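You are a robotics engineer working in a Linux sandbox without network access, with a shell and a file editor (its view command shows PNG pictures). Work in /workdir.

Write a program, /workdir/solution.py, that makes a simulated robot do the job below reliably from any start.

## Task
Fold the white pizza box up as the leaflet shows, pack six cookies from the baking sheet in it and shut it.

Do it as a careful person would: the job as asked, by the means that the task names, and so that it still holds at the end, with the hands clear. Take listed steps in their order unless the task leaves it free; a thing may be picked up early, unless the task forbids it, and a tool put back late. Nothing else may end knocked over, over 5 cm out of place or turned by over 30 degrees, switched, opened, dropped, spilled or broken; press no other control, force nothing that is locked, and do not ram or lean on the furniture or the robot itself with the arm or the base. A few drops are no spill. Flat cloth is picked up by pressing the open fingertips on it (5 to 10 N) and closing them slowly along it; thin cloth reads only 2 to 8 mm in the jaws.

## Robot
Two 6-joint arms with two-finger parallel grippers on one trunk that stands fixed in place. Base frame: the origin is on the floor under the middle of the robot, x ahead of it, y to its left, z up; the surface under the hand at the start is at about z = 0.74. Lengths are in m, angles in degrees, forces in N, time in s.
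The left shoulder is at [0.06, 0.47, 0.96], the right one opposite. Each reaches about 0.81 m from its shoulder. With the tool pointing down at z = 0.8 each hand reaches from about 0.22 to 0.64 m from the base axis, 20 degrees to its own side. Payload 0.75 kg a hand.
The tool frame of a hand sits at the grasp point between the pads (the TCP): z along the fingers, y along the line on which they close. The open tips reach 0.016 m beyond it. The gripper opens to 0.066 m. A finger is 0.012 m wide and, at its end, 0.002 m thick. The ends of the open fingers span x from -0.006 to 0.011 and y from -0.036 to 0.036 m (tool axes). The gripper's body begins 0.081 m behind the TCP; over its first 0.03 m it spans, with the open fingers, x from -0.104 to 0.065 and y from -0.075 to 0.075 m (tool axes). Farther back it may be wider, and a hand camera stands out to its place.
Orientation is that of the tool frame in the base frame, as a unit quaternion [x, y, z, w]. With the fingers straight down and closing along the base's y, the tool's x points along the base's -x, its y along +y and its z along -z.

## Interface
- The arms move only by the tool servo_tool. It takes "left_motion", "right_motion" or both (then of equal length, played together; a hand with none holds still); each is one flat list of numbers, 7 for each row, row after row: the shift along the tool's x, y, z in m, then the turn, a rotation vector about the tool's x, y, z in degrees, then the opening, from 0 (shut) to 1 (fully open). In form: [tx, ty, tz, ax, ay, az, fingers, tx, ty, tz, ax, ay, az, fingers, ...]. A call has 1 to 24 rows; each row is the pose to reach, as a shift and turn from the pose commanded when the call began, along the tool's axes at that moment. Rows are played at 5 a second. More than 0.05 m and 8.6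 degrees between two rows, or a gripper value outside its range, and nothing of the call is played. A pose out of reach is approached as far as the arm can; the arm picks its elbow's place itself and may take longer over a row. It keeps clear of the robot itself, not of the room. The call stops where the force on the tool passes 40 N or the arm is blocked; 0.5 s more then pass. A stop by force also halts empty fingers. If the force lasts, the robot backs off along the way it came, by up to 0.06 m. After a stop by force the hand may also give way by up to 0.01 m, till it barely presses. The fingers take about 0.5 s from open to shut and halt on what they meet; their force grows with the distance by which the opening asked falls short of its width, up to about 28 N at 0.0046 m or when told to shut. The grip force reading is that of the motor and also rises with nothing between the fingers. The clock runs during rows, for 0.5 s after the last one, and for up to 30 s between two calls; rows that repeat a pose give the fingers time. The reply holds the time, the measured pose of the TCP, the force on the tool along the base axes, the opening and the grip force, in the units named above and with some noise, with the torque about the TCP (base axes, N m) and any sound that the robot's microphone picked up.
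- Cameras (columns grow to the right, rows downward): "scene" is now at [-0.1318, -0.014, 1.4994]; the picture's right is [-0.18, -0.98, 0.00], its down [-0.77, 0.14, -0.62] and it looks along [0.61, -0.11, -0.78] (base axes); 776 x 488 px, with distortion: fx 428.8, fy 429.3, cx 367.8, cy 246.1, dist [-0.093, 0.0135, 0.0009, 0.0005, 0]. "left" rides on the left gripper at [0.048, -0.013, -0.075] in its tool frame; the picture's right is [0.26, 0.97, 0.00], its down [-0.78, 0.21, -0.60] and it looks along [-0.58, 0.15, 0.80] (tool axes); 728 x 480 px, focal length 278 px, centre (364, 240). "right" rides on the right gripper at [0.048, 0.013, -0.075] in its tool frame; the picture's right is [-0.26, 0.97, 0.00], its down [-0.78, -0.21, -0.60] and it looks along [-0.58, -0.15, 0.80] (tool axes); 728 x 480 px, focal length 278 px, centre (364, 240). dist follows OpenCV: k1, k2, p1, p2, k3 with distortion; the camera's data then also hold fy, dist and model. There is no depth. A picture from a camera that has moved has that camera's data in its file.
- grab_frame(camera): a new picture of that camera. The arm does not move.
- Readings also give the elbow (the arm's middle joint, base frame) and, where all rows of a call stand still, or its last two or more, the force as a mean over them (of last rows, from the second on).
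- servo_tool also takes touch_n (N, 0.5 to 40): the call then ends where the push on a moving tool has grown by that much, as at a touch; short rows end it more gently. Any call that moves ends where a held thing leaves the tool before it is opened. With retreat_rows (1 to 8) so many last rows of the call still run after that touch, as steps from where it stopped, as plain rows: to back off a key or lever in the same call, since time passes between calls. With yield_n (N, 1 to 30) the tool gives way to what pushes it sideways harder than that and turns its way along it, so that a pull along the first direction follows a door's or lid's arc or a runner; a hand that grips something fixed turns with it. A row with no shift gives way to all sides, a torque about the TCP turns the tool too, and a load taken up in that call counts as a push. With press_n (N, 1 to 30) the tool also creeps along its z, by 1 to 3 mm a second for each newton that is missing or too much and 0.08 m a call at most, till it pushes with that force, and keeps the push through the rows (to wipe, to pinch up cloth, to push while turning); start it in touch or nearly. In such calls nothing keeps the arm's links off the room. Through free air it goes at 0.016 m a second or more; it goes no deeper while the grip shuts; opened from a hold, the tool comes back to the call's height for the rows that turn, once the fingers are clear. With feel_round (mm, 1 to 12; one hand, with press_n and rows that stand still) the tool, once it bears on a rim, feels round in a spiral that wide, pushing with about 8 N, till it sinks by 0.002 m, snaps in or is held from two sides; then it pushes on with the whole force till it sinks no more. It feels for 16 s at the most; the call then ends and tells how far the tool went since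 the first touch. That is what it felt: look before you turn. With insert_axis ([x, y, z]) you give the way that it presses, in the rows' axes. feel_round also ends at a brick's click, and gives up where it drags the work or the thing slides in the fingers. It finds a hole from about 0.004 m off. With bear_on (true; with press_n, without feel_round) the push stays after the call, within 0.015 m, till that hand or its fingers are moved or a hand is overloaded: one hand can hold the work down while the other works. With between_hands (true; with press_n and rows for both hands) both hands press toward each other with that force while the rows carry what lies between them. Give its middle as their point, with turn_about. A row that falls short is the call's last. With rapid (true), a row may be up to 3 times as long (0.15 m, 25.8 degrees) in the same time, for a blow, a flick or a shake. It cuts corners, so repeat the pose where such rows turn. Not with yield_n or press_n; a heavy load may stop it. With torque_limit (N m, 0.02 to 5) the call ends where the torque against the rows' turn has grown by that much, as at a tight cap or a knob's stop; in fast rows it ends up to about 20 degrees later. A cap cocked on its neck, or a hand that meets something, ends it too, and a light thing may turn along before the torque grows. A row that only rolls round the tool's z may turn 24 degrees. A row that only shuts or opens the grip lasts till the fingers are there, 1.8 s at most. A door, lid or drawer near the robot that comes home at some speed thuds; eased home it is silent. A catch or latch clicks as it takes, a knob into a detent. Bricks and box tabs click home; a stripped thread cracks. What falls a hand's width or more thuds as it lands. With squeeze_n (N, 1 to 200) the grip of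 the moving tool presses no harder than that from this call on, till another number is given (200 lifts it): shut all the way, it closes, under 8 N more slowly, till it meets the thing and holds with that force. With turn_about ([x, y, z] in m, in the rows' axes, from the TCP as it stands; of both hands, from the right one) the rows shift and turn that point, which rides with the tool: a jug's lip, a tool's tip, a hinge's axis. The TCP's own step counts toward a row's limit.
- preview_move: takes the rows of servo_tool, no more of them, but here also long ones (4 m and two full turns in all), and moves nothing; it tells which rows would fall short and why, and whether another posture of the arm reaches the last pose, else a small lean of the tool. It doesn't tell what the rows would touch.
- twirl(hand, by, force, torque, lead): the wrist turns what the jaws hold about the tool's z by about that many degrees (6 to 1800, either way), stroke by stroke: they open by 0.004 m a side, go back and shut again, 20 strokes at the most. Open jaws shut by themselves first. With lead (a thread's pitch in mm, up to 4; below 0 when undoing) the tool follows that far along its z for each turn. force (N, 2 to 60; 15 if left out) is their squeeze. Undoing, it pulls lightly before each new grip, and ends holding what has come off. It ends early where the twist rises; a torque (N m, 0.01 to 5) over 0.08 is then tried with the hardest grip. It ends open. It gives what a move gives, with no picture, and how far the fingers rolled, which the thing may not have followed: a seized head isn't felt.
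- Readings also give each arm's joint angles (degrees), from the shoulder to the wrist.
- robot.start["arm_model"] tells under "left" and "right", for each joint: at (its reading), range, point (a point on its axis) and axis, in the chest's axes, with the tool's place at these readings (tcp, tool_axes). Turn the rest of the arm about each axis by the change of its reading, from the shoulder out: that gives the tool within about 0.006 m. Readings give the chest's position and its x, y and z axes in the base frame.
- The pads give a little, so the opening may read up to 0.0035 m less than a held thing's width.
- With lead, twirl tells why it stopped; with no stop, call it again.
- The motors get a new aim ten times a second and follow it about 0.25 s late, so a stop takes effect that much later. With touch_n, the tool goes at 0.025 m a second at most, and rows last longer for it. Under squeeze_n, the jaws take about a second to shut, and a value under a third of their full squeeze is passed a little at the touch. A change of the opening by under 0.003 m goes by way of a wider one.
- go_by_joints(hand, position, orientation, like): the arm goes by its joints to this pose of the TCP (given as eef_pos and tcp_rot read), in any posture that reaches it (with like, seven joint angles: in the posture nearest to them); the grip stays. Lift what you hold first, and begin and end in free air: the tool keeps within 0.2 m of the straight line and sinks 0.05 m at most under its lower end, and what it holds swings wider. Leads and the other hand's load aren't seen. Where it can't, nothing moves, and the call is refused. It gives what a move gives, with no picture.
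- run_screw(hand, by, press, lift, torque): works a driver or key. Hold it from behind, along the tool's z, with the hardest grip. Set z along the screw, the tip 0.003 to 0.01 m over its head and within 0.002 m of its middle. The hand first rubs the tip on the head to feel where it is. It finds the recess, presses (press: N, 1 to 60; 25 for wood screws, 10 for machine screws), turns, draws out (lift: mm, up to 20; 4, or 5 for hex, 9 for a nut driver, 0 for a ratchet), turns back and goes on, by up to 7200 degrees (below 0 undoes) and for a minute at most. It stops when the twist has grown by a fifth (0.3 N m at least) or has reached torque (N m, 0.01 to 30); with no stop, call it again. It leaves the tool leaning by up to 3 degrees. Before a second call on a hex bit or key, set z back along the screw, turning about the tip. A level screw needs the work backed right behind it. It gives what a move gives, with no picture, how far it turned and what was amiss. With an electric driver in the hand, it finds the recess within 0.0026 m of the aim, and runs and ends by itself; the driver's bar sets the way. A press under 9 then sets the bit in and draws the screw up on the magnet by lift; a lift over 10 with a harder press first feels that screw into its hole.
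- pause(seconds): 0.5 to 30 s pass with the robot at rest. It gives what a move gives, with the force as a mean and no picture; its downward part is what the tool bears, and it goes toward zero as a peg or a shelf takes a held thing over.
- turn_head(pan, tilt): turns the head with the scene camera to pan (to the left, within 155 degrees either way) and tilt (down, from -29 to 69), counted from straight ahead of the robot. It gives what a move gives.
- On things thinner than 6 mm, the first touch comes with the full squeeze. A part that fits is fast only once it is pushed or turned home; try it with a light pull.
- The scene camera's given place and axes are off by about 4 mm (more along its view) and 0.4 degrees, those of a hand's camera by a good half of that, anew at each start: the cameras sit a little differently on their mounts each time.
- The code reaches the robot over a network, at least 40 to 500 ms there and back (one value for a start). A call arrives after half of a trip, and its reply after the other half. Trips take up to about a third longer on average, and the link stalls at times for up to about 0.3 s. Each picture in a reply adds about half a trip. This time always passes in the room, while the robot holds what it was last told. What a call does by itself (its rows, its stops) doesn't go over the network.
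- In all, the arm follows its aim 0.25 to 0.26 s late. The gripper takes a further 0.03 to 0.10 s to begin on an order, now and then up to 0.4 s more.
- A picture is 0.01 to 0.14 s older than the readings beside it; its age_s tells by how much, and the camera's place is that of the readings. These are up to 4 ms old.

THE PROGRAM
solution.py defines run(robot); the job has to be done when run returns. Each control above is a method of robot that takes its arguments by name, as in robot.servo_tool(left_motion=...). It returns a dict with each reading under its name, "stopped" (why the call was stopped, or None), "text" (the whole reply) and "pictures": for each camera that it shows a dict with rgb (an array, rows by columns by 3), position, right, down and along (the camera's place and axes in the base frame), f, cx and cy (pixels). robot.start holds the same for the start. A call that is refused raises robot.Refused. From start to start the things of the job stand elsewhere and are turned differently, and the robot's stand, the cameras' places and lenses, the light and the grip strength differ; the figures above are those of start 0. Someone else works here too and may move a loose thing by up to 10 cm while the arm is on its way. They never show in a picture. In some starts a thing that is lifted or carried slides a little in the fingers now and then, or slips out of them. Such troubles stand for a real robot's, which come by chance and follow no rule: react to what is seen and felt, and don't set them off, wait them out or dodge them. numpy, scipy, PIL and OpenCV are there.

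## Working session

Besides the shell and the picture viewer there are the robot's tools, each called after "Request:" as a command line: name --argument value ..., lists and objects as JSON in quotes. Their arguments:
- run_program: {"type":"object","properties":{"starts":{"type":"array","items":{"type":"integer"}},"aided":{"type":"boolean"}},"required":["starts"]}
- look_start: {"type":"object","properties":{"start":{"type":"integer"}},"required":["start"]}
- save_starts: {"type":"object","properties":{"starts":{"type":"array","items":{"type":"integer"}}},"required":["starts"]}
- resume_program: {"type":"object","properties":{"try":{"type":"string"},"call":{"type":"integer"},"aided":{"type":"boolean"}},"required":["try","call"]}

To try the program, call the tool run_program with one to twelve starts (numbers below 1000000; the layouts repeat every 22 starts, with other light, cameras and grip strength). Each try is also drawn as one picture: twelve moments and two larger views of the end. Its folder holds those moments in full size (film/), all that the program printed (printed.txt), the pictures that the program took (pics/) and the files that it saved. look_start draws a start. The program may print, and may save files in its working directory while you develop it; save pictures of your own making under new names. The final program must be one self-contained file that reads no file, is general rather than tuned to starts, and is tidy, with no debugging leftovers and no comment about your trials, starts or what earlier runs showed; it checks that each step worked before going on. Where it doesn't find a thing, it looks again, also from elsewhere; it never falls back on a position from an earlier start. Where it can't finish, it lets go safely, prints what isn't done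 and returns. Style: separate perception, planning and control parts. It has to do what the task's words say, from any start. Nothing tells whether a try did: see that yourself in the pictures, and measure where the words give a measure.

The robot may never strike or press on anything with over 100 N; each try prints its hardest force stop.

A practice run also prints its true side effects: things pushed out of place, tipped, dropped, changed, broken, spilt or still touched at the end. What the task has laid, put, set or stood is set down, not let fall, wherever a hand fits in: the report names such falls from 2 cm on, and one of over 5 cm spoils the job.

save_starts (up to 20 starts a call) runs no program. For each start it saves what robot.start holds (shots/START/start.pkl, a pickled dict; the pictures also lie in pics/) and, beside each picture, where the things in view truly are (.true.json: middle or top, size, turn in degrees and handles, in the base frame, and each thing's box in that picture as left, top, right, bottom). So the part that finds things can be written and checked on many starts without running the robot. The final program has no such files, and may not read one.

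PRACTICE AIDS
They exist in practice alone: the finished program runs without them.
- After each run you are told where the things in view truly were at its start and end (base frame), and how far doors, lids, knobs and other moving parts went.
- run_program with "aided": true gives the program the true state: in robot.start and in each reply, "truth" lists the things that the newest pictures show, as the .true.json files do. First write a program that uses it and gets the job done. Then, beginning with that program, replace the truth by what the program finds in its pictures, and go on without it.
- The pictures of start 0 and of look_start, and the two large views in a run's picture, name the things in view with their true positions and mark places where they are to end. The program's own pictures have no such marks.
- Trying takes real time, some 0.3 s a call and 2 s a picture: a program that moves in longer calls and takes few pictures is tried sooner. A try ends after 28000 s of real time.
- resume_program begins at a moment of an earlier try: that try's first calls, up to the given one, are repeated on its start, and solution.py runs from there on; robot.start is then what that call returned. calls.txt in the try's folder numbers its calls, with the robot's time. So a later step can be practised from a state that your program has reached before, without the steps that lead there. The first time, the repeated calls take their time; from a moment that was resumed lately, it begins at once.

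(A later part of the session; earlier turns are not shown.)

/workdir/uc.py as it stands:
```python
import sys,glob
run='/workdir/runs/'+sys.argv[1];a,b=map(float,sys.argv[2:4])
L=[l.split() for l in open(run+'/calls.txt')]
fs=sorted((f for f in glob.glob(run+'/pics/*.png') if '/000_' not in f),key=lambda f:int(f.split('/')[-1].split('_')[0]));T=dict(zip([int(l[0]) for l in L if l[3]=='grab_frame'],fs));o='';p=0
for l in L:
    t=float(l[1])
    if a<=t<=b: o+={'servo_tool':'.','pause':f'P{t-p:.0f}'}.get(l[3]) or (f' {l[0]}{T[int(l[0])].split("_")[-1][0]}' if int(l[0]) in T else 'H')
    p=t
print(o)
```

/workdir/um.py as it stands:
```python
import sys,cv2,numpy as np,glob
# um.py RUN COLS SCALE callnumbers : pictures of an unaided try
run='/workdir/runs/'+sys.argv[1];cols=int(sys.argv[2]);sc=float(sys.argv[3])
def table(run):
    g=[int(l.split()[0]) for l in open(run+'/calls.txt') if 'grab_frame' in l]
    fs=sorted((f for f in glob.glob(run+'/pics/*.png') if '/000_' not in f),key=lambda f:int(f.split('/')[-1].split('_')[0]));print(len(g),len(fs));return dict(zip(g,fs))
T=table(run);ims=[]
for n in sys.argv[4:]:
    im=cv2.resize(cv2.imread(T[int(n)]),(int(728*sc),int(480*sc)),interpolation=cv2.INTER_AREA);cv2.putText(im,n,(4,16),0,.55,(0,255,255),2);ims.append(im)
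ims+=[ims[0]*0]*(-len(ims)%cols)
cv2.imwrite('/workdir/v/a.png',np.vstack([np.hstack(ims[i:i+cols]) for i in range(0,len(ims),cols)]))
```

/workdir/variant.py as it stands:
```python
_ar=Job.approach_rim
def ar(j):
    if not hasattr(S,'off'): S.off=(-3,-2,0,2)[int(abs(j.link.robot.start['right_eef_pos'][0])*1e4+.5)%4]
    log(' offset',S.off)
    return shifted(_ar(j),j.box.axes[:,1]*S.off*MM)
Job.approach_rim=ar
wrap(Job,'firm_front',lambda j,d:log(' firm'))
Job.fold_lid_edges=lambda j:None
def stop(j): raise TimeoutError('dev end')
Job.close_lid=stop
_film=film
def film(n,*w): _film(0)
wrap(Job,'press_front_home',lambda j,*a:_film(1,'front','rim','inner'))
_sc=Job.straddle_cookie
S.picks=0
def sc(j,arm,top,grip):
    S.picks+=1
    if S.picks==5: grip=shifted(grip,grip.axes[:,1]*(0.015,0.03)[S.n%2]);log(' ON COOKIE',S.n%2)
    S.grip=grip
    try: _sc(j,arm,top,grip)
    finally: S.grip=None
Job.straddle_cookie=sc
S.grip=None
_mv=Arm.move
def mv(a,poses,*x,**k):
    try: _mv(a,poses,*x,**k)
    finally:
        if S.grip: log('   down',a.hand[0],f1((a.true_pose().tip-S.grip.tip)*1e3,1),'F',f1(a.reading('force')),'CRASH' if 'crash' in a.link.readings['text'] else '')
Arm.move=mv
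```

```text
truly, parts that move: white pizza box right front ear turns from 90 (shut) to 0 (open) degrees: 0 at the start, -3.4 to 138.4 on the way, 89.6 at the end; white pizza box front wall turns from 90 (shut) to 0 (open) degrees: -0 at the start, -0.6 to 90.6 on the way, 89.4 at the end; white pizza box wall top turns from 90 (shut) to 0 (open) degrees: -0 at the start, -0 to 97 on the way, 94.6 at the end; white pizza box inner wall turns from 90 (shut) to 0 (open) degrees: 0 at the start, 0 to 110.5 on the way, 84.5 at the end; white pizza box right side turns from 90 (shut) to 0 (open) degrees: 0 at the start, 0 to 136.8 on the way, 89.7 at the end; white pizza box left front ear turns from 90 (shut) to 0 (open) degrees: -0 at the start, -3.9 to 150.8 on the way, 89.6 at the end; white pizza box left lid wing turns from 90 (shut) to 0 (open) degrees: 0 at the start, 0 to 0.7 on the way, 0.6 at the end; white pizza box lid turns from 90 (shut) to 0 (open) degrees: -0 at the start, -0.1 to 0.2 on the way, -0.1 at the end
packing six cookies: something is in the fingers' way
packing six cookies: something is in the fingers' way
packing six cookies: something is in the fingers' way
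packing six cookies: something is in the fingers' way
packing six cookies: something is in the fingers' way
packing six cookies: something is in the fingers' way
packing six cookies: something is in the fingers' way
packing six cookies: something is in the fingers' way
packing six cookies: something is in the fingers' way
packing six cookies: the cookie is not where it was
Gave up at: dev end. Not done: shutting the lid.

start 456: the program ran to its end; ended at 909 s after 516 calls; force stops 0; side effects: none; picture: runs/075_start456/film.png
truly, at the start (base frame, m): white pizza box middle [0.461, -0.064, 0.741], turned -177.0 degrees; cookie middle [0.426, 0.351, 0.753], turned 151.0 degrees; white pizza box inside top [0.461, -0.066, 0.743], turned -177.0 degrees; cookie middle [0.507, 0.337, 0.753], turned 51.0 degrees; cookie middle [0.493, 0.259, 0.753], turned 1.0 degrees; cookie middle [0.587, 0.324, 0.753], turned -49.0 degrees; cookie middle [0.574, 0.245, 0.753], turned -99.0 degrees; cookie middle [0.413, 0.272, 0.753], turned 101.0 degrees; white pizza box right side middle [0.341, -0.07, 0.741], turned to 0.0 degrees (shut 90.0, open 0.0); white pizza box right front ear middle [0.335, 0.058, 0.741], turned to -0.0 degrees (shut 90.0, open 0.0); white pizza box right back ear middle [0.347, -0.195, 0.741], turned to 0.0 degrees (shut 90.0, open 0.0); white pizza box front wall middle [0.456, 0.062, 0.741], turned to -0.0 degrees (shut 90.0, open 0.0); white pizza box wall top middle [0.454, 0.089, 0.741], turned to -0.0 degrees (shut 90.0, open 0.0); white pizza box inner wall middle [0.453, 0.116, 0.741], turned to 0.0 degrees (shut 90.0, open 0.0); white pizza box back wall middle [0.467, -0.19, 0.741], turned to -0.0 degrees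 (shut 90.0, open 0.0); stand pillar middle [0.566, 0.452, 0.789], turned -90.0 degrees
truly, at the end (base frame, m): white pizza box middle [0.357, -0.081, 0.741], turned -179.0 degrees; cookie middle [0.408, -0.115, 0.752], turned -135.0 degrees; white pizza box inside top [0.357, -0.082, 0.743], turned -179.0 degrees; cookie middle [0.305, -0.112, 0.752], turned -84.0 degrees; cookie middle [0.353, -0.132, 0.752], turned 85.0 degrees; cookie middle [0.357, -0.074, 0.752], turned -95.0 degrees; cookie middle [0.411, -0.044, 0.752], turned 31.0 degrees; cookie middle [0.306, -0.043, 0.752], turned 149.0 degrees; white pizza box lid flap middle [0.363, -0.443, 0.742], turned to 0.0 degrees (shut 90.0, open 0.0); purple t-shirt middle [0.389, -0.607, 0.771]; white pizza box right lid wing middle [0.25, -0.332, 0.742], turned to 0.6 degrees (shut 90.0, open 0.0); white pizza box lid middle [0.361, -0.327, 0.742], turned to -0.1 degrees (shut 90.0, open 0.0); stand pillar middle [0.566, 0.452, 0.789], turned -90.0 degrees; white pizza box left lid wing middle [0.472, -0.328, 0.742], turned to 0.5 degrees (shut 90.0, open 0.0); white pizza box right back ear middle [0.289, -0.182, 0.766], turned to 85.5 degrees (shut 90.0, open 0.0); baking sheet middle [0.5, 0.298, 0.742], turned 81.0 degrees
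truly, parts that move: white pizza box right side turns from 90 (shut) to 0 (open) degrees: 0 at the start, 0 to 136.8 on the way, 89.8 at the end; white pizza box right front ear turns from 90 (shut) to 0 (open) degrees: -0 at the start, -3.4 to 148.4 on the way, 89.6 at the end; white pizza box right back ear turns from 90 (shut) to 0 (open) degrees: 0 at the start, -3.6 to 162.5 on the way, 85.5 at the end; white pizza box front wall turns from 90 (shut) to 0 (open) degrees: -0 at the start, -0.1 to 90.6 on the way, 89.4 at the end; white pizza box wall top turns from 90 (shut) to 0 (open) degrees: -0 at the start, -0 to 95.2 on the way, 94.6 at the end; white pizza box inner wall turns from 90 (shut) to 0 (open) degrees: 0 at the start, 0 to 110.5 on the way, 84.5 at the end; white pizza box back wall turns from 90 (shut) to 0 (open) degrees: -0 at the start, -1.3 to 3.1 on the way, 0.1 at the end; white pizza box right lid wing turns from 90 (shut) to 0 (open) degrees: 0 at the start, 0 to 0.6 on the way, 0.6 at the end
packing six cookies: something is in the fingers' way
Gave up at: dev end. Not done: shutting the lid.

start 457: the program ran to its end; ended at 979 s after 585 calls; force stops 0; side effects: none; picture: runs/075_start457/film.png
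truly, at the start (base frame, m): white pizza box middle [0.361, -0.142, 0.741], turned 168.0 degrees; cookie middle [0.332, 0.128, 0.753], turned 124.0 degrees; white pizza box inside top [0.361, -0.144, 0.743], turned 168.0 degrees; cookie middle [0.392, 0.225, 0.753], turned 74.0 degrees; cookie middle [0.313, 0.205, 0.753], turned 174.0 degrees; cookie middle [0.491, 0.167, 0.753], turned -76.0 degrees; cookie middle [0.472, 0.244, 0.753], turned -26.0 degrees; cookie middle [0.412, 0.147, 0.753], turned 24.0 degrees; white pizza box front wall middle [0.386, -0.019, 0.741], turned to -0.0 degrees (shut 90.0, open 0.0); white pizza box wall top middle [0.392, 0.008, 0.741], turned to -0.0 degrees (shut 90.0, open 0.0); white pizza box right front ear middle [0.269, 0.007, 0.741], turned to -0.0 degrees (shut 90.0, open 0.0); white pizza box inner wall middle [0.397, 0.034, 0.741], turned to 0.0 degrees (shut 90.0, open 0.0); white pizza box right side middle [0.243, -0.118, 0.741], turned to 0.0 degrees (shut 90.0, open 0.0); white pizza box left front ear middle [0.505, -0.041, 0.741], turned to -0.0 degrees (shut 90.0, open 0.0); baking sheet middle [0.402, 0.186, 0.742], turned 104.0 degrees; stand pillar middle [0.466, 0.352, 0.789], turned -90.0 degrees
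truly, at the end (base frame, m): white pizza box middle [0.372, -0.132, 0.741], turned -180.0 degrees; cookie middle [0.317, -0.162, 0.752], turned 61.0 degrees; white pizza box inside top [0.372, -0.134, 0.743], turned -180.0 degrees; cookie middle [0.422, -0.16, 0.752], turned 4.0 degrees; cookie middle [0.374, -0.185, 0.752], turned -31.0 degrees; cookie middle [0.368, -0.125, 0.752], turned 158.0 degrees; cookie middle [0.422, -0.091, 0.752], turned 53.0 degrees; cookie middle [0.318, -0.091, 0.752], turned -18.0 degrees; white pizza box lid flap middle [0.373, -0.494, 0.742], turned to 0.0 degrees (shut 90.0, open 0.0); white pizza box right lid wing middle [0.262, -0.382, 0.742], turned to 0.3 degrees (shut 90.0, open 0.0); white pizza box lid middle [0.372, -0.378, 0.741], turned to -0.0 degrees (shut 90.0, open 0.0); stand pillar middle [0.466, 0.352, 0.789], turned -90.0 degrees; pink ice cream ball middle [0.476, 0.44, 0.771], turned -20.0 degrees; white pizza box right back ear middle [0.302, -0.233, 0.766], turned to 84.3 degrees (shut 90.0, open 0.0); white pizza box left lid wing middle [0.483, -0.381, 0.742], turned to 0.2 degrees (shut 90.0, open 0.0); stand pillar middle [0.518, 0.352, 0.789], turned -90.0 degrees
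truly, parts that move: white pizza box front wall turns from 90 (shut) to 0 (open) degrees: -0 at the start, -0.5 to 90.6 on the way, 89.4 at the end; white pizza box wall top turns from 90 (shut) to 0 (open) degrees: -0 at the start, -0.1 to 97.1 on the way, 94.9 at the end; white pizza box right front ear turns from 90 (shut) to 0 (open) degrees: -0 at the start, -4.7 to 148.9 on the way, 89.6 at the end; white pizza box inner wall turns from 90 (shut) to 0 (open) degrees: 0 at the start, 0 to 110.3 on the way, 84.3 at the end; white pizza box right side turns from 90 (shut) to 0 (open) degrees: 0 at the start, 0 to 137.7 on the way, 89.8 at the end; white pizza box left front ear turns from 90 (shut) to 0 (open) degrees: -0 at the start, -5.9 to 148.7 on the way, 89.6 at the end; white pizza box lid flap turns from 90 (shut) to 0 (open) degrees: 0 at the start, 0 to 0 on the way, 0 at the end; white pizza box lid turns from 90 (shut) to 0 (open) degrees: 0 at the start, 0 to 0.2 on the way, -0 at the end
packing six cookies: the cookie is not where it was
packing six cookies: something is in the fingers' way
packing six cookies: something is in the fingers' way
packing six cookies: something is in the fingers' way
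packing six cookies: something is in the fingers' way
packing six cookies: something is in the fingers' way
packing six cookies: something is in the fingers' way
Gave up at: dev end. Not done: shutting the lid.

start 459: the program ran to its end; ended at 1093 s after 680 calls; force stops 0; side effects: none; picture: runs/075_start459/film.png
truly, at the start (base frame, m): white pizza box middle [0.448, -0.24, 0.741], turned -175.0 degrees; cookie middle [0.585, 0.194, 0.753], turned -17.0 degrees; white pizza box inside top [0.448, -0.242, 0.743], turned -175.0 degrees; cookie middle [0.51, 0.162, 0.753], turned 83.0 degrees; cookie middle [0.434, 0.13, 0.753], turned -177.0 degrees; cookie middle [0.541, 0.088, 0.753], turned 33.0 degrees; cookie middle [0.466, 0.056, 0.753], turned 133.0 degrees; cookie middle [0.616, 0.12, 0.753], turned -67.0 degrees; white pizza box right front ear middle [0.316, -0.124, 0.741], turned to -0.0 degrees (shut 90.0, open 0.0); baking sheet middle [0.525, 0.125, 0.742], turned 113.0 degrees; white pizza box right side middle [0.328, -0.251, 0.741], turned to 0.0 degrees (shut 90.0, open 0.0); white pizza box front wall middle [0.437, -0.115, 0.741], turned to -0.0 degrees (shut 90.0, open 0.0); white pizza box wall top middle [0.434, -0.088, 0.741], turned to -0.0 degrees (shut 90.0, open 0.0); white pizza box inner wall middle [0.432, -0.061, 0.741], turned to 0.0 degrees (shut 90.0, open 0.0); stand pillar middle [0.616, 0.302, 0.789], turned -90.0 degrees; stand pillar middle [0.668, 0.302, 0.789], turned -90.0 degrees
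truly, at the end (base frame, m): white pizza box middle [0.373, -0.142, 0.741], turned 174.0 degrees; cookie middle [0.427, -0.178, 0.752], turned 119.0 degrees; white pizza box inside top [0.373, -0.144, 0.743], turned 174.0 degrees; cookie middle [0.319, -0.168, 0.752], turned 4.0 degrees; cookie middle [0.37, -0.195, 0.752], turned -113.0 degrees; cookie middle [0.371, -0.136, 0.752], turned -177.0 degrees; cookie middle [0.585, 0.194, 0.753], turned -17.0 degrees; cookie middle [0.51, 0.162, 0.753], turned 83.0 degrees; white pizza box lid flap middle [0.337, -0.502, 0.742], turned to 0.0 degrees (shut 90.0, open 0.0); white pizza box lid middle [0.349, -0.387, 0.742], turned to -0.0 degrees (shut 90.0, open 0.0); white pizza box right lid wing middle [0.238, -0.379, 0.742], turned to 0.0 degrees (shut 90.0, open 0.0); white pizza box left lid wing middle [0.459, -0.401, 0.742], turned to 0.3 degrees (shut 90.0, open 0.0); white pizza box right back ear middle [0.294, -0.234, 0.766], turned to 86.0 degrees (shut 90.0, open 0.0); white pizza box back wall middle [0.361, -0.267, 0.741], turned to 0.0 degrees (shut 90.0, open 0.0); white pizza box left back ear middle [0.432, -0.249, 0.765], turned to 84.7 degrees (shut 90.0, open 0.0); purple t-shirt middle [0.439, -0.757, 0.771]
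truly, parts that move: white pizza box right front ear turns from 90 (shut) to 0 (open) degrees: -0 at the start, -3.8 to 141.3 on the way, 89.6 at the end; white pizza box right side turns from 90 (shut) to 0 (open) degrees: 0 at the start, 0 to 137.1 on the way, 89.8 at the end; white pizza box front wall turns from 90 (shut) to 0 (open) degrees: -0 at the start, -0.5 to 90.6 on the way, 89.4 at the end; white pizza box wall top turns from 90 (shut) to 0 (open) degrees: -0 at the start, -0.5 to 94.8 on the way, 94.7 at the end; white pizza box inner wall turns from 90 (shut) to 0 (open) degrees: 0 at the start, 0 to 110.5 on the way, 84.4 at the end; white pizza box right back ear turns from 90 (shut) to 0 (open) degrees: 0 at the start, -1 to 162.6 on the way, 86 at the end; white pizza box left front ear turns from 90 (shut) to 0 (open) degrees: -0 at the start, -6.1 to 149 on the way, 89.6 at the end; white pizza box back wall turns from 90 (shut) to 0 (open) degrees: -0 at the start, -1.4 to 1.3 on the way, 0 at the end
packing six cookies: something is in the fingers' way
packing six cookies: something is in the fingers' way
packing six cookies: something is in the fingers' way
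packing six cookies: something is in the fingers' way
packing six cookies: something is in the fingers' way
packing six cookies: something is in the fingers' way
packing six cookies: something is in the fingers' way
packing six cookies: something is in the fingers' way
packing six cookies: something is in the fingers' way
packing six cookies: something is in the fingers' way
packing six cookies: something is in the fingers' way
packing six cookies: something is in the fingers' way
packing six cookies: something is in the fingers' way
packing six cookies: something is in the fingers' way
Gave up at: packing six cookies. Not done: packing six cookies, shutting the lid.

start 551: the program ran to its end; ended at 804 s after 528 calls; force stops 0; side effects: none; picture: runs/075_start551/film.png
truly, at the start (base frame, m): white pizza box middle [0.322, -0.074, 0.741], turned 158.0 degrees; cookie middle [0.317, 0.225, 0.753], turned 114.0 degrees; white pizza box inside top [0.322, -0.076, 0.743], turned 158.0 degrees; cookie middle [0.481, 0.237, 0.753], turned -86.0 degrees; cookie middle [0.393, 0.311, 0.753], turned 64.0 degrees; cookie middle [0.475, 0.317, 0.753], turned -36.0 degrees; cookie middle [0.399, 0.231, 0.753], turned 14.0 degrees; cookie middle [0.311, 0.305, 0.753], turned 164.0 degrees; stand pillar middle [0.466, 0.402, 0.789], turned -90.0 degrees; pink ice cream ball middle [0.476, 0.49, 0.771], turned -20.0 degrees; stand pillar middle [0.518, 0.402, 0.789], turned -90.0 degrees; white pizza box right side middle [0.21, -0.029, 0.741], turned to 0.0 degrees (shut 90.0, open 0.0); white pizza box front wall middle [0.369, 0.043, 0.741], turned to -0.0 degrees (shut 90.0, open 0.0); white pizza box right front ear middle [0.258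, 0.089, 0.741], turned to -0.0 degrees (shut 90.0, open 0.0); white pizza box wall top middle [0.379, 0.068, 0.741], turned to -0.0 degrees (shut 90.0, open 0.0); baking sheet middle [0.396, 0.271, 0.742], turned 94.0 degrees
truly, at the end (base frame, m): white pizza box middle [0.374, -0.078, 0.741], turned -178.0 degrees; cookie middle [0.428, -0.106, 0.752], turned 145.0 degrees; white pizza box inside top [0.374, -0.08, 0.743], turned -178.0 degrees; cookie middle [0.32, -0.111, 0.752], turned -41.0 degrees; cookie middle [0.375, -0.133, 0.752], turned -99.0 degrees; cookie middle [0.374, -0.069, 0.752], turned 137.0 degrees; cookie middle [0.428, -0.039, 0.752], turned 56.0 degrees; cookie middle [0.324, -0.04, 0.752], turned -32.0 degrees; white pizza box lid flap middle [0.387, -0.44, 0.742], turned to 0.1 degrees (shut 90.0, open 0.0); stand pillar middle [0.466, 0.402, 0.789], turned -90.0 degrees; white pizza box right lid wing middle [0.272, -0.331, 0.742], turned to 0.4 degrees (shut 90.0, open 0.0); pink ice cream ball middle [0.476, 0.49, 0.771], turned -20.0 degrees; purple t-shirt middle [0.289, -0.657, 0.771]; white pizza box lid middle [0.383, -0.324, 0.741], turned to -0.0 degrees (shut 90.0, open 0.0); stand pillar middle [0.518, 0.402, 0.789], turned -90.0 degrees; baking sheet middle [0.396, 0.271, 0.742], turned 94.0 degrees
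truly, parts that move: white pizza box right side turns from 90 (shut) to 0 (open) degrees: 0 at the start, 0 to 137.2 on the way, 91.2 at the end; white pizza box front wall turns from 90 (shut) to 0 (open) degrees: -0 at the start, -1.2 to 90.6 on the way, 89.4 at the end; white pizza box right front ear turns from 90 (shut) to 0 (open) degrees: -0 at the start, -4 to 149.2 on the way, 89.6 at the end; white pizza box wall top turns from 90 (shut) to 0 (open) degrees: -0 at the start, -0 to 94.5 on the way, 94.2 at the end; white pizza box inner wall turns from 90 (shut) to 0 (open) degrees: 0 at the start, 0 to 110.6 on the way, 84.9 at the end; white pizza box left side turns from 90 (shut) to 0 (open) degrees: 0 at the start, 0 to 138.2 on the way, 89.8 at the end; white pizza box lid flap turns from 90 (shut) to 0 (open) degrees: 0 at the start, 0 to 0.1 on the way, 0.1 at the end; white pizza box left lid wing turns from 90 (shut) to 0 (open) degrees: 0 at the start, 0 to 0.4 on the way, 0.4 at the end
packing six cookies: something is in the fingers' way
Gave up at: dev end. Not done: shutting the lid.

start 448: the program ran to its end; ended at 1045 s after 673 calls; force stops 1, the hardest at 40 N; side effects: none; picture: runs/075_start448/film.png
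truly, at the start (base frame, m): white pizza box middle [0.38, -0.275, 0.741], turned 168.0 degrees; cookie middle [0.478, 0.087, 0.753], turned -64.0 degrees; white pizza box inside top [0.379, -0.276, 0.743], turned 168.0 degrees; cookie middle [0.323, -0.01, 0.753], turned 146.0 degrees; cookie middle [0.487, 0.008, 0.753], turned -14.0 degrees; cookie middle [0.405, -0.001, 0.753], turned -114.0 degrees; cookie middle [0.396, 0.079, 0.753], turned -164.0 degrees; cookie middle [0.315, 0.07, 0.753], turned 96.0 degrees; white pizza box front wall middle [0.405, -0.151, 0.741], turned to -0.0 degrees (shut 90.0, open 0.0); white pizza box wall top middle [0.411, -0.125, 0.741], turned to -0.0 degrees (shut 90.0, open 0.0); white pizza box inner wall middle [0.416, -0.098, 0.741], turned to 0.0 degrees (shut 90.0, open 0.0); baking sheet middle [0.401, 0.039, 0.742], turned -84.0 degrees; white pizza box left front ear middle [0.523, -0.174, 0.741], turned to -0.0 degrees (shut 90.0, open 0.0); white pizza box left side middle [0.498, -0.299, 0.741], turned to 0.0 degrees (shut 90.0, open 0.0); white pizza box right front ear middle [0.287, -0.125, 0.741], turned to -0.0 degrees (shut 90.0, open 0.0); white pizza box right side middle [0.261, -0.25, 0.741], turned to 0.0 degrees (shut 90.0, open 0.0)
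truly, at the end (base frame, m): white pizza box middle [0.373, -0.191, 0.741], turned 178.0 degrees; cookie middle [0.425, -0.223, 0.752], turned 119.0 degrees; white pizza box inside top [0.373, -0.192, 0.743], turned 178.0 degrees; cookie middle [0.319, -0.22, 0.752], turned -144.0 degrees; cookie middle [0.371, -0.249, 0.752], turned -27.0 degrees; cookie middle [0.374, -0.184, 0.752], turned 54.0 degrees; cookie middle [0.426, -0.157, 0.752], turned 158.0 degrees; cookie middle [0.324, -0.151, 0.752], turned -112.0 degrees; white pizza box right lid wing middle [0.255, -0.437, 0.742], turned to 0.4 degrees (shut 90.0, open 0.0); white pizza box lid middle [0.366, -0.437, 0.742], turned to -0.0 degrees (shut 90.0, open 0.0); white pizza box right back ear middle [0.301, -0.289, 0.766], turned to 85.4 degrees (shut 90.0, open 0.0); white pizza box lid flap middle [0.363, -0.553, 0.742], turned to 0.1 degrees (shut 90.0, open 0.0); white pizza box back wall middle [0.37, -0.316, 0.741], turned to 0.0 degrees (shut 90.0, open 0.0); white pizza box left lid wing middle [0.477, -0.443, 0.742], turned to 0.3 degrees (shut 90.0, open 0.0); white pizza box left back ear middle [0.44, -0.293, 0.766], turned to 84.8 degrees (shut 90.0, open 0.0); white pizza box right side middle [0.276, -0.188, 0.766], turned to 89.6 degrees (shut 90.0, open 0.0)
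truly, parts that move: white pizza box front wall turns from 90 (shut) to 0 (open) degrees: -0 at the start, -0.1 to 90.6 on the way, 89.4 at the end; white pizza box wall top turns from 90 (shut) to 0 (open) degrees: -0 at the start, -0 to 90.8 on the way, 90.8 at the end; white pizza box inner wall turns from 90 (shut) to 0 (open) degrees: 0 at the start, 0 to 112.5 on the way, 88.4 at the end; white pizza box left front ear turns from 90 (shut) to 0 (open) degrees: -0 at the start, -5.5 to 138.1 on the way, 89.6 at the end; white pizza box left side turns from 90 (shut) to 0 (open) degrees: 0 at the start, 0 to 138.2 on the way, 89.2 at the end; white pizza box right front ear turns from 90 (shut) to 0 (open) degrees: -0 at the start, -4.4 to 146.7 on the way, 89.6 at the end; white pizza box right side turns from 90 (shut) to 0 (open) degrees: 0 at the start, 0 to 137.5 on the way, 89.6 at the end; white pizza box back wall turns from 90 (shut) to 0 (open) degrees: -0 at the start, -1.1 to 3.8 on the way, 0 at the end
packing six cookies: something is in the fingers' way
packing six cookies: something is in the fingers' way
packing six cookies: something is in the fingers' way
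packing six cookies: something is in the fingers' way
packing six cookies: something is in the fingers' way
packing six cookies: something is in the fingers' way
packing six cookies: something is in the fingers' way
packing six cookies: something is in the fingers' way
packing six cookies: something is in the fingers' way
packing six cookies: something is in the fingers' way
packing six cookies: something is in the fingers' way
packing six cookies: something is in the fingers' way
Gave up at: dev end. Not done: shutting the lid.

start 445: the program ran to its end; ended at 920 s after 527 calls; force stops 0; side effects: none; picture: runs/075_start445/film.png
truly, at the start (base frame, m): white pizza box middle [0.311, -0.299, 0.741], turned -157.0 degrees; cookie middle [0.36, 0.051, 0.753], turned -3.0 degrees; white pizza box inside top [0.312, -0.301, 0.743], turned -157.0 degrees; cookie middle [0.298, 0.147, 0.753], turned 147.0 degrees; cookie middle [0.378, 0.128, 0.753], turned 47.0 degrees; cookie middle [0.28, 0.069, 0.753], turned 97.0 degrees; cookie middle [0.458, 0.11, 0.753], turned -53.0 degrees; cookie middle [0.439, 0.032, 0.753], turned -103.0 degrees; white pizza box left front ear middle [0.373, -0.135, 0.741], turned to -0.0 degrees (shut 90.0, open 0.0); white pizza box left side middle [0.423, -0.253, 0.741], turned to 0.0 degrees (shut 90.0, open 0.0); white pizza box front wall middle [0.263, -0.183, 0.741], turned to -0.0 degrees (shut 90.0, open 0.0); white pizza box wall top middle [0.252, -0.158, 0.741], turned to 0.0 degrees (shut 90.0, open 0.0); white pizza box inner wall middle [0.242, -0.133, 0.741], turned to 0.0 degrees (shut 90.0, open 0.0); box leaflet middle [0.651, -0.225, 0.873], turned -89.0 degrees; baking sheet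 middle [0.369, 0.089, 0.742], turned 77.0 degrees; white pizza box left back ear middle [0.471, -0.368, 0.741], turned to 0.0 degrees (shut 90.0, open 0.0)
truly, at the end (base frame, m): white pizza box middle [0.316, -0.124, 0.741], turned -170.0 degrees; cookie middle [0.374, -0.146, 0.752], turned -111.0 degrees; white pizza box inside top [0.316, -0.125, 0.743], turned -170.0 degrees; cookie middle [0.27, -0.163, 0.752], turned -27.0 degrees; cookie middle [0.329, -0.178, 0.752], turned 77.0 degrees; cookie middle [0.313, -0.121, 0.752], turned -81.0 degrees; cookie middle [0.365, -0.084, 0.752], turned 56.0 degrees; cookie middle [0.261, -0.097, 0.752], turned 174.0 degrees; white pizza box right lid wing middle [0.249, -0.388, 0.742], turned to 0.5 degrees (shut 90.0, open 0.0); white pizza box lid flap middle [0.377, -0.481, 0.742], turned to 0.1 degrees (shut 90.0, open 0.0); white pizza box lid middle [0.357, -0.366, 0.742], turned to -0.0 degrees (shut 90.0, open 0.0); pink ice cream ball middle [0.476, 0.34, 0.771], turned -20.0 degrees; white pizza box right back ear middle [0.264, -0.233, 0.766], turned to 87.1 degrees (shut 90.0, open 0.0); white pizza box left lid wing middle [0.467, -0.351, 0.742], turned to 0.4 degrees (shut 90.0, open 0.0); white pizza box back wall middle [0.337, -0.248, 0.742], turned to 0.0 degrees (shut 90.0, open 0.0); stand pillar middle [0.466, 0.252, 0.789], turned -90.0 degrees
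truly, parts that move: white pizza box left front ear turns from 90 (shut) to 0 (open) degrees: -0 at the start, -4.3 to 142.8 on the way, 89.6 at the end; white pizza box left side turns from 90 (shut) to 0 (open) degrees: 0 at the start, 0 to 137.4 on the way, 89.8 at the end; white pizza box front wall turns from 90 (shut) to 0 (open) degrees: -0 at the start, -0.6 to 90.6 on the way, 89.4 at the end; white pizza box wall top turns from 90 (shut) to 0 (open) degrees: 0 at the start, -0.4 to 94.8 on the way, 94.7 at the end; white pizza box inner wall turns from 90 (shut) to 0 (open) degrees: 0 at the start, 0 to 110.2 on the way, 84.4 at the end; white pizza box left back ear turns from 90 (shut) to 0 (open) degrees: 0 at the start, -4.5 to 161.2 on the way, 85.5 at the end; white pizza box right back ear turns from 90 (shut) to 0 (open) degrees: 0 at the start, -3.7 to 161.9 on the way, 87.1 at the end; white pizza box back wall turns from 90 (shut) to 0 (open) degrees: -0 at the start, -1.5 to 3.2 on the way, 0 at the end
packing six cookies: something is in the fingers' way
packing six cookies: something is in the fingers' way
Gave up at: dev end. Not done: shutting the lid.

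start 451: the program ran to its end; ended at 1085 s after 703 calls; force stops 0; side effects: cookie was dropped, not set down; cookie was let fall 8 cm into its place; picture: runs/075_start451/film.png
truly, at the start (base frame, m): white pizza box middle [0.446, -0.249, 0.741], turned -168.0 degrees; cookie middle [0.39, 0.085, 0.753], turned 157.0 degrees; white pizza box inside top [0.446, -0.251, 0.743], turned -168.0 degrees; cookie middle [0.381, 0.166, 0.753], turned 57.0 degrees; cookie middle [0.46, 0.176, 0.753], turned 7.0 degrees; cookie middle [0.47, 0.094, 0.753], turned 107.0 degrees; cookie middle [0.4, 0.003, 0.753], turned -103.0 degrees; cookie middle [0.48, 0.013, 0.753], turned -153.0 degrees; white pizza box right front ear middle [0.302, -0.149, 0.741], turned to -0.0 degrees (shut 90.0, open 0.0); white pizza box front wall middle [0.42, -0.126, 0.741], turned to -0.0 degrees (shut 90.0, open 0.0); white pizza box wall top middle [0.415, -0.099, 0.741], turned to -0.0 degrees (shut 90.0, open 0.0); white pizza box inner wall middle [0.409, -0.073, 0.741], turned to 0.0 degrees (shut 90.0, open 0.0); white pizza box right side middle [0.328, -0.274, 0.741], turned to 0.0 degrees (shut 90.0, open 0.0); white pizza box left front ear middle [0.538, -0.1, 0.741], turned to -0.0 degrees (shut 90.0, open 0.0); baking sheet middle [0.43, 0.089, 0.742], turned -173.0 degrees; white pizza box right back ear middle [0.354, -0.396, 0.741], turned to 0.0 degrees (shut 90.0, open 0.0)
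truly, at the end (base frame, m): white pizza box middle [0.419, -0.171, 0.741], turned 179.0 degrees; cookie middle [0.473, -0.202, 0.752], turned -125.0 degrees; white pizza box inside top [0.419, -0.173, 0.743], turned 179.0 degrees; cookie middle [0.368, -0.191, 0.752], turned 180.0 degrees; cookie middle [0.419, -0.226, 0.752], turned 132.0 degrees; cookie middle [0.423, -0.163, 0.752], turned 93.0 degrees; cookie middle [0.471, -0.133, 0.752], turned 32.0 degrees; cookie middle [0.395, 0.005, 0.753], turned -10.0 degrees; white pizza box right lid wing middle [0.304, -0.419, 0.742], turned to 0.0 degrees (shut 90.0, open 0.0); white pizza box lid middle [0.415, -0.417, 0.741], turned to -0.0 degrees (shut 90.0, open 0.0); white pizza box lid flap middle [0.413, -0.533, 0.742], turned to 0.0 degrees (shut 90.0, open 0.0); white pizza box right back ear middle [0.348, -0.27, 0.766], turned to 86.3 degrees (shut 90.0, open 0.0); white pizza box back wall middle [0.417, -0.297, 0.741], turned to 0.0 degrees (shut 90.0, open 0.0); white pizza box left lid wing middle [0.526, -0.422, 0.742], turned to 0.3 degrees (shut 90.0, open 0.0); white pizza box left back ear middle [0.487, -0.273, 0.765], turned to 84.6 degrees (shut 90.0, open 0.0); white pizza box right side middle [0.322, -0.17, 0.766], turned to 89.7 degrees (shut 90.0, open 0.0)
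truly, parts that move: white pizza box right front ear turns from 90 (shut) to 0 (open) degrees: -0 at the start, -2.8 to 141.6 on the way, 89.6 at the end; white pizza box front wall turns from 90 (shut) to 0 (open) degrees: -0 at the start, -0.3 to 90.6 on the way, 89.4 at the end; white pizza box wall top turns from 90 (shut) to 0 (open) degrees: -0 at the start, -0.5 to 94.5 on the way, 94.4 at the end; white pizza box inner wall turns from 90 (shut) to 0 (open) degrees: 0 at the start, 0 to 111.2 on the way, 84.8 at the end; white pizza box right side turns from 90 (shut) to 0 (open) degrees: 0 at the start, 0 to 136.4 on the way, 89.7 at the end; white pizza box left front ear turns from 90 (shut) to 0 (open) degrees: -0 at the start, -3.5 to 144.9 on the way, 89.6 at the end; white pizza box right back ear turns from 90 (shut) to 0 (open) degrees: 0 at the start, -1.2 to 162 on the way, 86.3 at the end; white pizza box left side turns from 90 (shut) to 0 (open) degrees: 0 at the start, 0 to 136.9 on the way, 91 at the end
packing six cookies: something is in the fingers' way
packing six cookies: something is in the fingers' way
packing six cookies: stopped in row 14 (right hand): the held thing left the tool; the commanded pose is now the measured one
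packing six cookies: something is in the fingers' way
packing six cookies: something is in the fingers' way
packing six cookies: something is in the fingers' way
packing six cookies: something is in the fingers' way
packing six cookies: something is in the fingers' way
packing six cookies: something is in the fingers' way
packing six cookies: something is in the fingers' way
packing six cookies: something is in the fingers' way
packing six cookies: something is in the fingers' way
packing six cookies: something is in the fingers' way
packing six cookies: something is in the fingers' way
Gave up at: packing six cookies. Not done: packing six cookies, shutting the lid.
```

```bash
cd /workdir && cp /tmp/solution_072.py solution.py; f() { find runs/075_start$1 -name log.txt; }; for s in 459 457; do echo == $s; awk '/## packing/{p=1} p' $(f $s) | grep -v "look#\|count" | cut -c1-125 | sed 's/STOP stopped in/S/; s/hand.*touch/touch/' | head -34; done; echo; for s in 446 449 454 456 457 459 551 448 445 451; do echo == $s; grep -A12 "ON COOKIE" $(f $s) | grep "down\|ON" | cut -c8-70 | tr '\n' ';'; echo; done
```

```text
== 459
 582 ## packing six cookies
 599  cookie r (25, 0, 0) (10, 0, 0) c0/0 [-52 32]
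 604   near 2 [3 -4 0] err [-5 2 1]
 606    down r [3.9 0.8 27.4] F [2 2 2] 
 607    down r [-0.2 -0.3 26.3] F [7 8 -3] 
 607   near 1 [-1 -1 0] err [-6 1 1]
 610 S row 6 (right hand): the force on the tool changed by as much as was asked; the commanded pose now lies o
 610    down r [-2.8 -2.6 10.0] F [4 6 -0] 
 610   near 2 [-2 -2 0] err [-7 0 1]
 612 S row 5 (right hand): the force on the tool changed by as much as was asked; the commanded pose now lies o
 612    down r [-2.8 -1.8 7.8] F [4 5 -1] 
 612   near 2 [-2 -2 0] err [-7 0 1]
 613 S row 4 (right hand): the force on the tool changed by as much as was asked; the commanded pose now lies o
 613    down r [-1.4 -0.9 9.6] F [4 4 -0] 
 613 !! packing six cookies: something is in the fingers' way
 622  cookie r (25, 0, 0) (10, 0, 0) c0/0 [-52 32]
 627   near 2 [3 -4 0] err [-5 2 1]
 629    down r [4.8 -4.2 23.9] F [1 2 2] 
 630    down r [-2.1 0.2 21.9] F [5 6 -2] 
 630   near 2 [-2 -1 0] err [-7 1 1]
 632 S row 3 (right hand): the force on the tool changed by as much as was asked; the commanded pose now lies o
 632    down r [-3.5 -0.6 17.8] F [-4 -5 -0] 
 632   near 2 [-2 -2 0] err [-7 0 1]
 634 S row 8 (right hand): the force on the tool changed by as much as was asked; the commanded pose now lies o
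 634    down r [-1.2 0.6 9.0] F [4 6 -1] 
 634   near 2 [-2 -2 0] err [-7 0 1]
 636 S row 5 (right hand): the force on the tool changed by as much as was asked; the commanded pose now lies o
 636    down r [0.6 -1.7 8.1] F [-5 -5 1] 
 636 !! packing six cookies: something is in the fingers' way
 645  cookie r (25, 0, 0) (10, 0, 0) c0/0 [-52 32]
 650   near 2 [2 -2 0] err [-6 2 1]
 652    down r [2.3 -1.1 26.9] F [0 2 1] 
 653    down r [-0.5 -1.1 21.5] F [-3 -5 2] 
 653   near 1 [0 -1 0] err [-6 1 1]
== 457
 591 ## packing six cookies
 600  cookie r (20, 0, 0) (5, 0, 0) c0/0 [-52 32]
 606   near 1 [12 23 0] err [-7 -3 1]
 606 !! packing six cookies: the cookie is not where it was
 615  cookie r (35, 0, 0) (20, 0, 0) c9/0 [-52 32]
 621   near 2 [2 -4 0] err [-8 -1 1]
 623    down r [3.4 -1.3 26.2] F [0 0 1] 
 624    down r [0.7 -1.4 20.8] F [6 9 -2] 
 624   near 2 [-1 -3 0] err [-9 -4 1]
 626 S row 2 (right hand): the force on the tool changed by as much as was asked; the commanded pose now lies o
 626    down r [-0.1 -1.8 19.7] F [-4 -7 1] 
 626   near 2 [-1 -3 0] err [-9 -4 1]
 628 S row 8 (right hand): the force on the tool changed by as much as was asked; the commanded pose now lies o
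 628    down r [-0.1 -1.3 7.4] F [-1 -2 -1] 
 628   near 2 [-2 -5 0] err [-10 -6 1]
 630 S row 2 (right hand): the force on the tool changed by as much as was asked; the commanded pose now lies o
 630    down r [0.0 -0.5 8.4] F [-0 -1 1] 
 630 !! packing six cookies: something is in the fingers' way
 639  cookie r (35, 0, 0) (20, 0, 0) c9/0 [-52 32]
 645   near 2 [2 -5 0] err [-8 -2 1]
 647    down r [4.7 -3.3 27.0] F [0 0 1] 
 648    down r [0.6 0.0 25.0] F [-5 -9 2] 
 648   near 2 [-1 -2 0] err [-9 -4 1]
 650 S row 8 (right hand): the force on the tool changed by as much as was asked; the commanded pose now lies o
 650    down r [-2.5 0.9 8.0] F [-0 1 -0] 
 650   near 2 [-2 -3 0] err [-10 -5 1]
 652 S row 2 (right hand): the force on the tool changed by as much as was asked; the commanded pose now lies o
 652    down r [-2.3 0.5 6.4] F [0 1 0] 
 652   near 2 [-3 -4 0] err [-11 -6 1]
 654 S row 2 (right hand): the force on the tool changed by as much as was asked; the commanded pose now lies o
 654    down r [-1.8 1.4 8.2] F [-1 -3 0] 
 654 !! packing six cookies: something is in the fingers' way
 662  cookie r (35, 0, 0) (20, 0, 0) c9/0 [-52 32]
 669   near 2 [2 -5 0] err [-8 -2 1]

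== 446
N COOKIE 0; down r [1.5 -3.1 21.0] F [-2 -6 1] ; down r [1.5 0.9 27.2] F [-2 -4 -0] ; down r [0.8 0.0 23.5] F [-3 -7 1] ; down r [1.3 2.0 16.5] F [3 8 2] ; down r [1.8 3.1 20.6] F [-4 -8 2] ;
== 449
N COOKIE 0; down r [2.8 0.6 27.0] F [-1 -2 1] ; down r [1.3 -1.4 24.6] F [-2 -2 1] ; down r [0.1 -1.6 15.5] F [-2 -2 2] ; down r [0.2 -1.4 15.5] F [0 1 2] ; down r [-0.0 -1.7 15.5] F [-2 -3 0] ;
== 454
N COOKIE 1; down r [2.1 4.4 29.1] F [-0 -0 2] ; down r [1.9 1.2 26.3] F [3 11 -4] ; down r [0.2 -0.9 16.0] F [-1 -3 1] ; down r [1.0 1.2 19.4] F [-1 -2 1] ; down r [1.1 0.8 18.2] F [-1 -3 -0] ;
== 456
N COOKIE 1; down l [0.6 3.4 26.2] F [-6 1 2] ; down l [2.1 -1.4 24.4] F [-3 1 0] ; down l [1.7 -1.5 12.7] F [-2 -0 1] ; down l [2.8 -2.1 12.9] F [-0 -0 1] ; down l [3.7 -2.3 12.5] F [1 0 2] ;
== 457
N COOKIE 0; down r [2.2 -2.9 22.2] F [-5 -9 2] ; down r [1.6 1.1 25.3] F [4 6 -2] ; down r [2.4 0.8 22.1] F [3 4 -1] ; down r [1.2 0.4 24.9] F [3 4 -0] ; down r [1.0 1.8 15.0] F [5 8 1] ;
== 459
N COOKIE 0; down l [2.2 1.0 25.4] F [-7 5 1] ; down l [-0.5 0.9 26.6] F [9 -7 -3] ; down l [-2.5 2.6 25.1] F [-4 3 -1] ; down l [-2.1 2.5 23.9] F [-2 2 0] ; down l [-1.3 2.0 22.4] F [1 -1 -0] ;
== 551
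N COOKIE 0; down l [-0.8 0.8 25.9] F [1 -1 1] ; down l [0.1 2.3 24.3] F [-4 1 1] ; down l [1.6 0.5 13.3] F [-0 1 7] ; down l [2.1 0.0 13.5] F [0 -0 1] ; down l [1.1 0.9 13.7] F [-2 1 0] ;
== 448
N COOKIE 1; down r [1.5 2.0 30.1] F [1 1 2] ; down r [-0.7 -3.3 20.4] F [-5 -8 1] ; down r [2.1 1.3 14.4] F [1 3 0] ; down r [2.0 1.1 14.3] F [4 8 3] ; down r [0.8 0.6 16.1] F [-3 -6 1] ;
== 445
N COOKIE 1; down l [3.6 0.7 25.3] F [-5 4 1] ; down l [-0.5 -1.5 24.8] F [7 -6 -2] ; down l [-1.9 -1.3 13.6] F [1 -1 1] ; down l [-2.4 -0.5 14.5] F [3 -2 0] ; down l [-1.5 -1.2 13.3] F [1 0 2] ;
== 451
N COOKIE 1; down r [1.5 2.7 29.8] F [0 1 2] ; down r [1.8 -2.1 23.6] F [6 12 -2] ; down r [1.6 -3.0 14.1] F [-3 -4 1] ; down r [1.7 -3.5 14.9] F [3 6 -0] ; down r [0.5 -4.3 13.9] F [4 9 1] ;
```

```bash
cd /workdir && f() { find runs/075_start$1 -name log.txt; }; grep -B14 -A3 "STOP.*row 14" $(f 451) | cut -c1-130; grep -n "def travel" -A42 src/c_control.py | cut -d- -f2-
```

```text
 682  cookie r (15, 0, 0) (0, -20, 0) c0/0 [52 32]
 687   near 1 [1 -3 0] err [-3 -6 1]
 688    down r [4.6 -3.2 23.7] F [-1 -2 2] 
 689    down r [0.2 1.5 23.8] F [9 10 -3] 
 689   near 1 [-1 0 0] err [-4 -6 1]
 690 STOP stopped in row 1 (right hand): the force on the tool changed by as much as was asked; the commanded pose now lies on the
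 690    down r [-1.4 0.4 21.3] F [-4 -4 -0] 
 690   near 1 [-1 0 0] err [-4 -6 1]
 692 STOP stopped in row 4 (right hand): the force on the tool changed by as much as was asked; the commanded pose now lies on the
 692    down r [-0.1 1.3 21.6] F [3 0 -0] 
 692   near 1 [-1 -1 0] err [-4 -7 1]
 695 STOP stopped in row 9 (right hand): the force on the tool changed by as much as was asked; the commanded pose now lies on the
 695    down r [-2.4 -1.8 3.6] F [6 7 -2] 
 698   shut r 49.2
 703 STOP stopped in row 14 (right hand): the held thing left the tool; the commanded pose is now the measured one
 703 !! packing six cookies: stopped in row 14 (right hand): the held thing left the tool; the commanded pose is now the measured 
 709  look#428 m0.77 (414,-173,180)[-1 -3 -0] | 
 709  look#429 m0.77 (414,-173,180)[-1 -3 -0] | 
301:    def travel(self, pose, height, hold=1):
        """Rise to `height`, swing over by the joints, and come down to the pose."""
        here = self.aim()
        start, first = self.overhead(here.tip, here.axes, height, self.aimed + self.errors[:6])
        end, last = self.overhead(pose.tip, pose.axes, height, self.joints.inverse(pose.tip, pose.axes)[0])
        way = [Pose(start, here.axes)] if start[2] > here.tip[2] + 2 * MM else []
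        count = int(np.abs(last - first).max() / 25) + 1
        for share in np.arange(1, count + 1) / count:
            angles = first + (last - first) * share
            tip, axes = self.joints.forward(angles)[:2]
            level = start[2] + (end[2] - start[2]) * share
            way.append(Pose(self.overhead(tip, axes, level, angles)[0], axes, pose.opening))
        self.move(way + [pose], step=0.04, swing=8, hold=hold)

    def shut(self, squeeze=200, opening=0.0):
        """Close the jaws, wait until they stand still, and give their width."""
        self.push([self.aim()._replace(opening=opening)], hold=3, squeeze_n=squeeze)
        for _ in range(5):
            before = self.width()
            if before < 4 * MM:
                break
            self.link.wait(0.5)
            if before - self.width() < 0.6 * MM:
                break
        return self.width()

    def let_go(self, opening, distance):
        here = self.aim()._replace(opening=min(OPEN, max(opening, self.width() + 0.012)))
        self.push([here, here, backed(here, distance)], hold=0)

    def lift(self, shift):
        """Stop pressing, and then move away by this much."""
        here = self.aim()._replace(press=0)
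        self.move([shifted(here, UP * 3 * MM), shifted(here, shift)], hold=0)

    def withdraw(self):
        """From wherever the hand is: stop pressing, open, and back away by the first way that works.

        Doubled card springs apart and wedges itself in the jaws, unless they open all the way.
        """
        here = self.aim()._replace(press=0)
        opening = OPEN if self.width() > 5 * MM else 0.022
        for ways in ([shifted(here, UP * 4 * MM)], [shifted(here, UP * 4 * MM, opening=opening)],
```

```bash
cd /workdir && for r in 072_start441 072_start449 072_start451 072_start459 073_start446 073_start447; do echo $r; python3 uc.py $r 850 1500 | grep -o "P1\.\.\.[.]* [0-9]*s" | tr '\n' ';'; echo; done; grep -l "left the tool" runs/06[7-9]*/printed.txt | wc -l; grep -h "cookies.*left the tool" runs/06[7-9]*/printed.txt | cut -c20-60 | sort | uniq -c; d=$(dirname $(find runs/075_start451 -name log.txt)); ls $d | grep "p04[12]"; cat uz.py
```

```text
072_start441
P1..... 629s;
072_start449
P1..... 575s;P1..... 628s;P1..... 662s;
072_start451
P1..... 659s;
072_start459
P1..... 570s;
073_start446
P1.... 688s;P1..... 739s;
073_start447
P1..... 576s;
1
      1 : stopped in row 10 (left hand): the held
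p0410s.jpg
p0412r.jpg
p0415r.jpg
p0417r.jpg
p0419r.jpg
p0428s.jpg
p0429s.jpg
import sys,cv2,numpy as np,glob
# uz.py RUN COLS x0,y0,x1,y1 callnumbers|fNN : like um.py, scene pictures cropped
run='/workdir/runs/'+sys.argv[1];cols=int(sys.argv[2]);x0,y0,x1,y1=map(int,sys.argv[3].split(','))
g=[int(l.split()[0]) for l in open(run+'/calls.txt') if 'grab_frame' in l]
fs=sorted((f for f in glob.glob(run+'/pics/*.png') if '/000_' not in f),key=lambda f:int(f.split('/')[-1].split('_')[0]));T=dict(zip(g[::-1],fs[::-1]));ims=[]
W=1600//cols;H=W*2//3
for n in sys.argv[4:]:
    f=glob.glob(f'{run}/film/{n[1:]}_*')[0] if n[0]=='f' else T[int(n)];im=cv2.imread(f)
    if n[0]=='f': im=cv2.resize(im,(776,488))
    if 'scene' in f or n[0]=='f': im=im[y0:y1,x0:x1]
    im=cv2.resize(im,(W,H),interpolation=cv2.INTER_CUBIC if im.shape[1]<W else cv2.INTER_AREA);cv2.putText(im,n,(4,16),0,.55,(0,255,255),2);ims.append(im)
ims+=[ims[0]*0]*(-len(ims)%cols)
cv2.imwrite('/workdir/v/a.png',np.vstack([np.hstack(ims[i:i+cols]) for i in range(0,len(ims),cols)]))
```

```bash
cd /workdir && python3 - <<'EOF'
import cv2,glob,numpy as np
def pic(run,n):
    run='runs/'+run
    g=[int(l.split()[0]) for l in open(run+'/calls.txt') if 'grab_frame' in l]
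    fs=sorted((f for f in glob.glob(run+'/pics/*.png') if '/000_' not in f),key=lambda f:int(f.split('/')[-1].split('_')[0]));return dict(zip(g[::-1],fs[::-1]))[n]
L=[(r[-3:]+':'+str(n),pic(r,n)) for r,n in [('072_start441',629),('072_start449',575),('072_start449',628),('072_start449',662),('072_start451',659),('072_start459',570),('073_start446',739),('073_start447',576)]]
for n in('0410s','0419r','0428s'): L.append((n,glob.glob(f'runs/075_start451/**/p{n}.jpg',recursive=True)[0]))
ims=[]
for t,f in L:
    im=cv2.imread(f)
    if 'r.jpg' not in f: im=im[150:370,130:460]
    im=cv2.resize(im,(450,300),interpolation=cv2.INTER_CUBIC);cv2.putText(im,t,(4,16),0,.55,(0,255,255),2);ims.append(im)
ims+=[ims[0]*0]
cv2.imwrite('v/a.png',np.vstack([np.hstack(ims[i:i+4]) for i in range(0,12,4)]))
EOF
```

```text
(no output)
```

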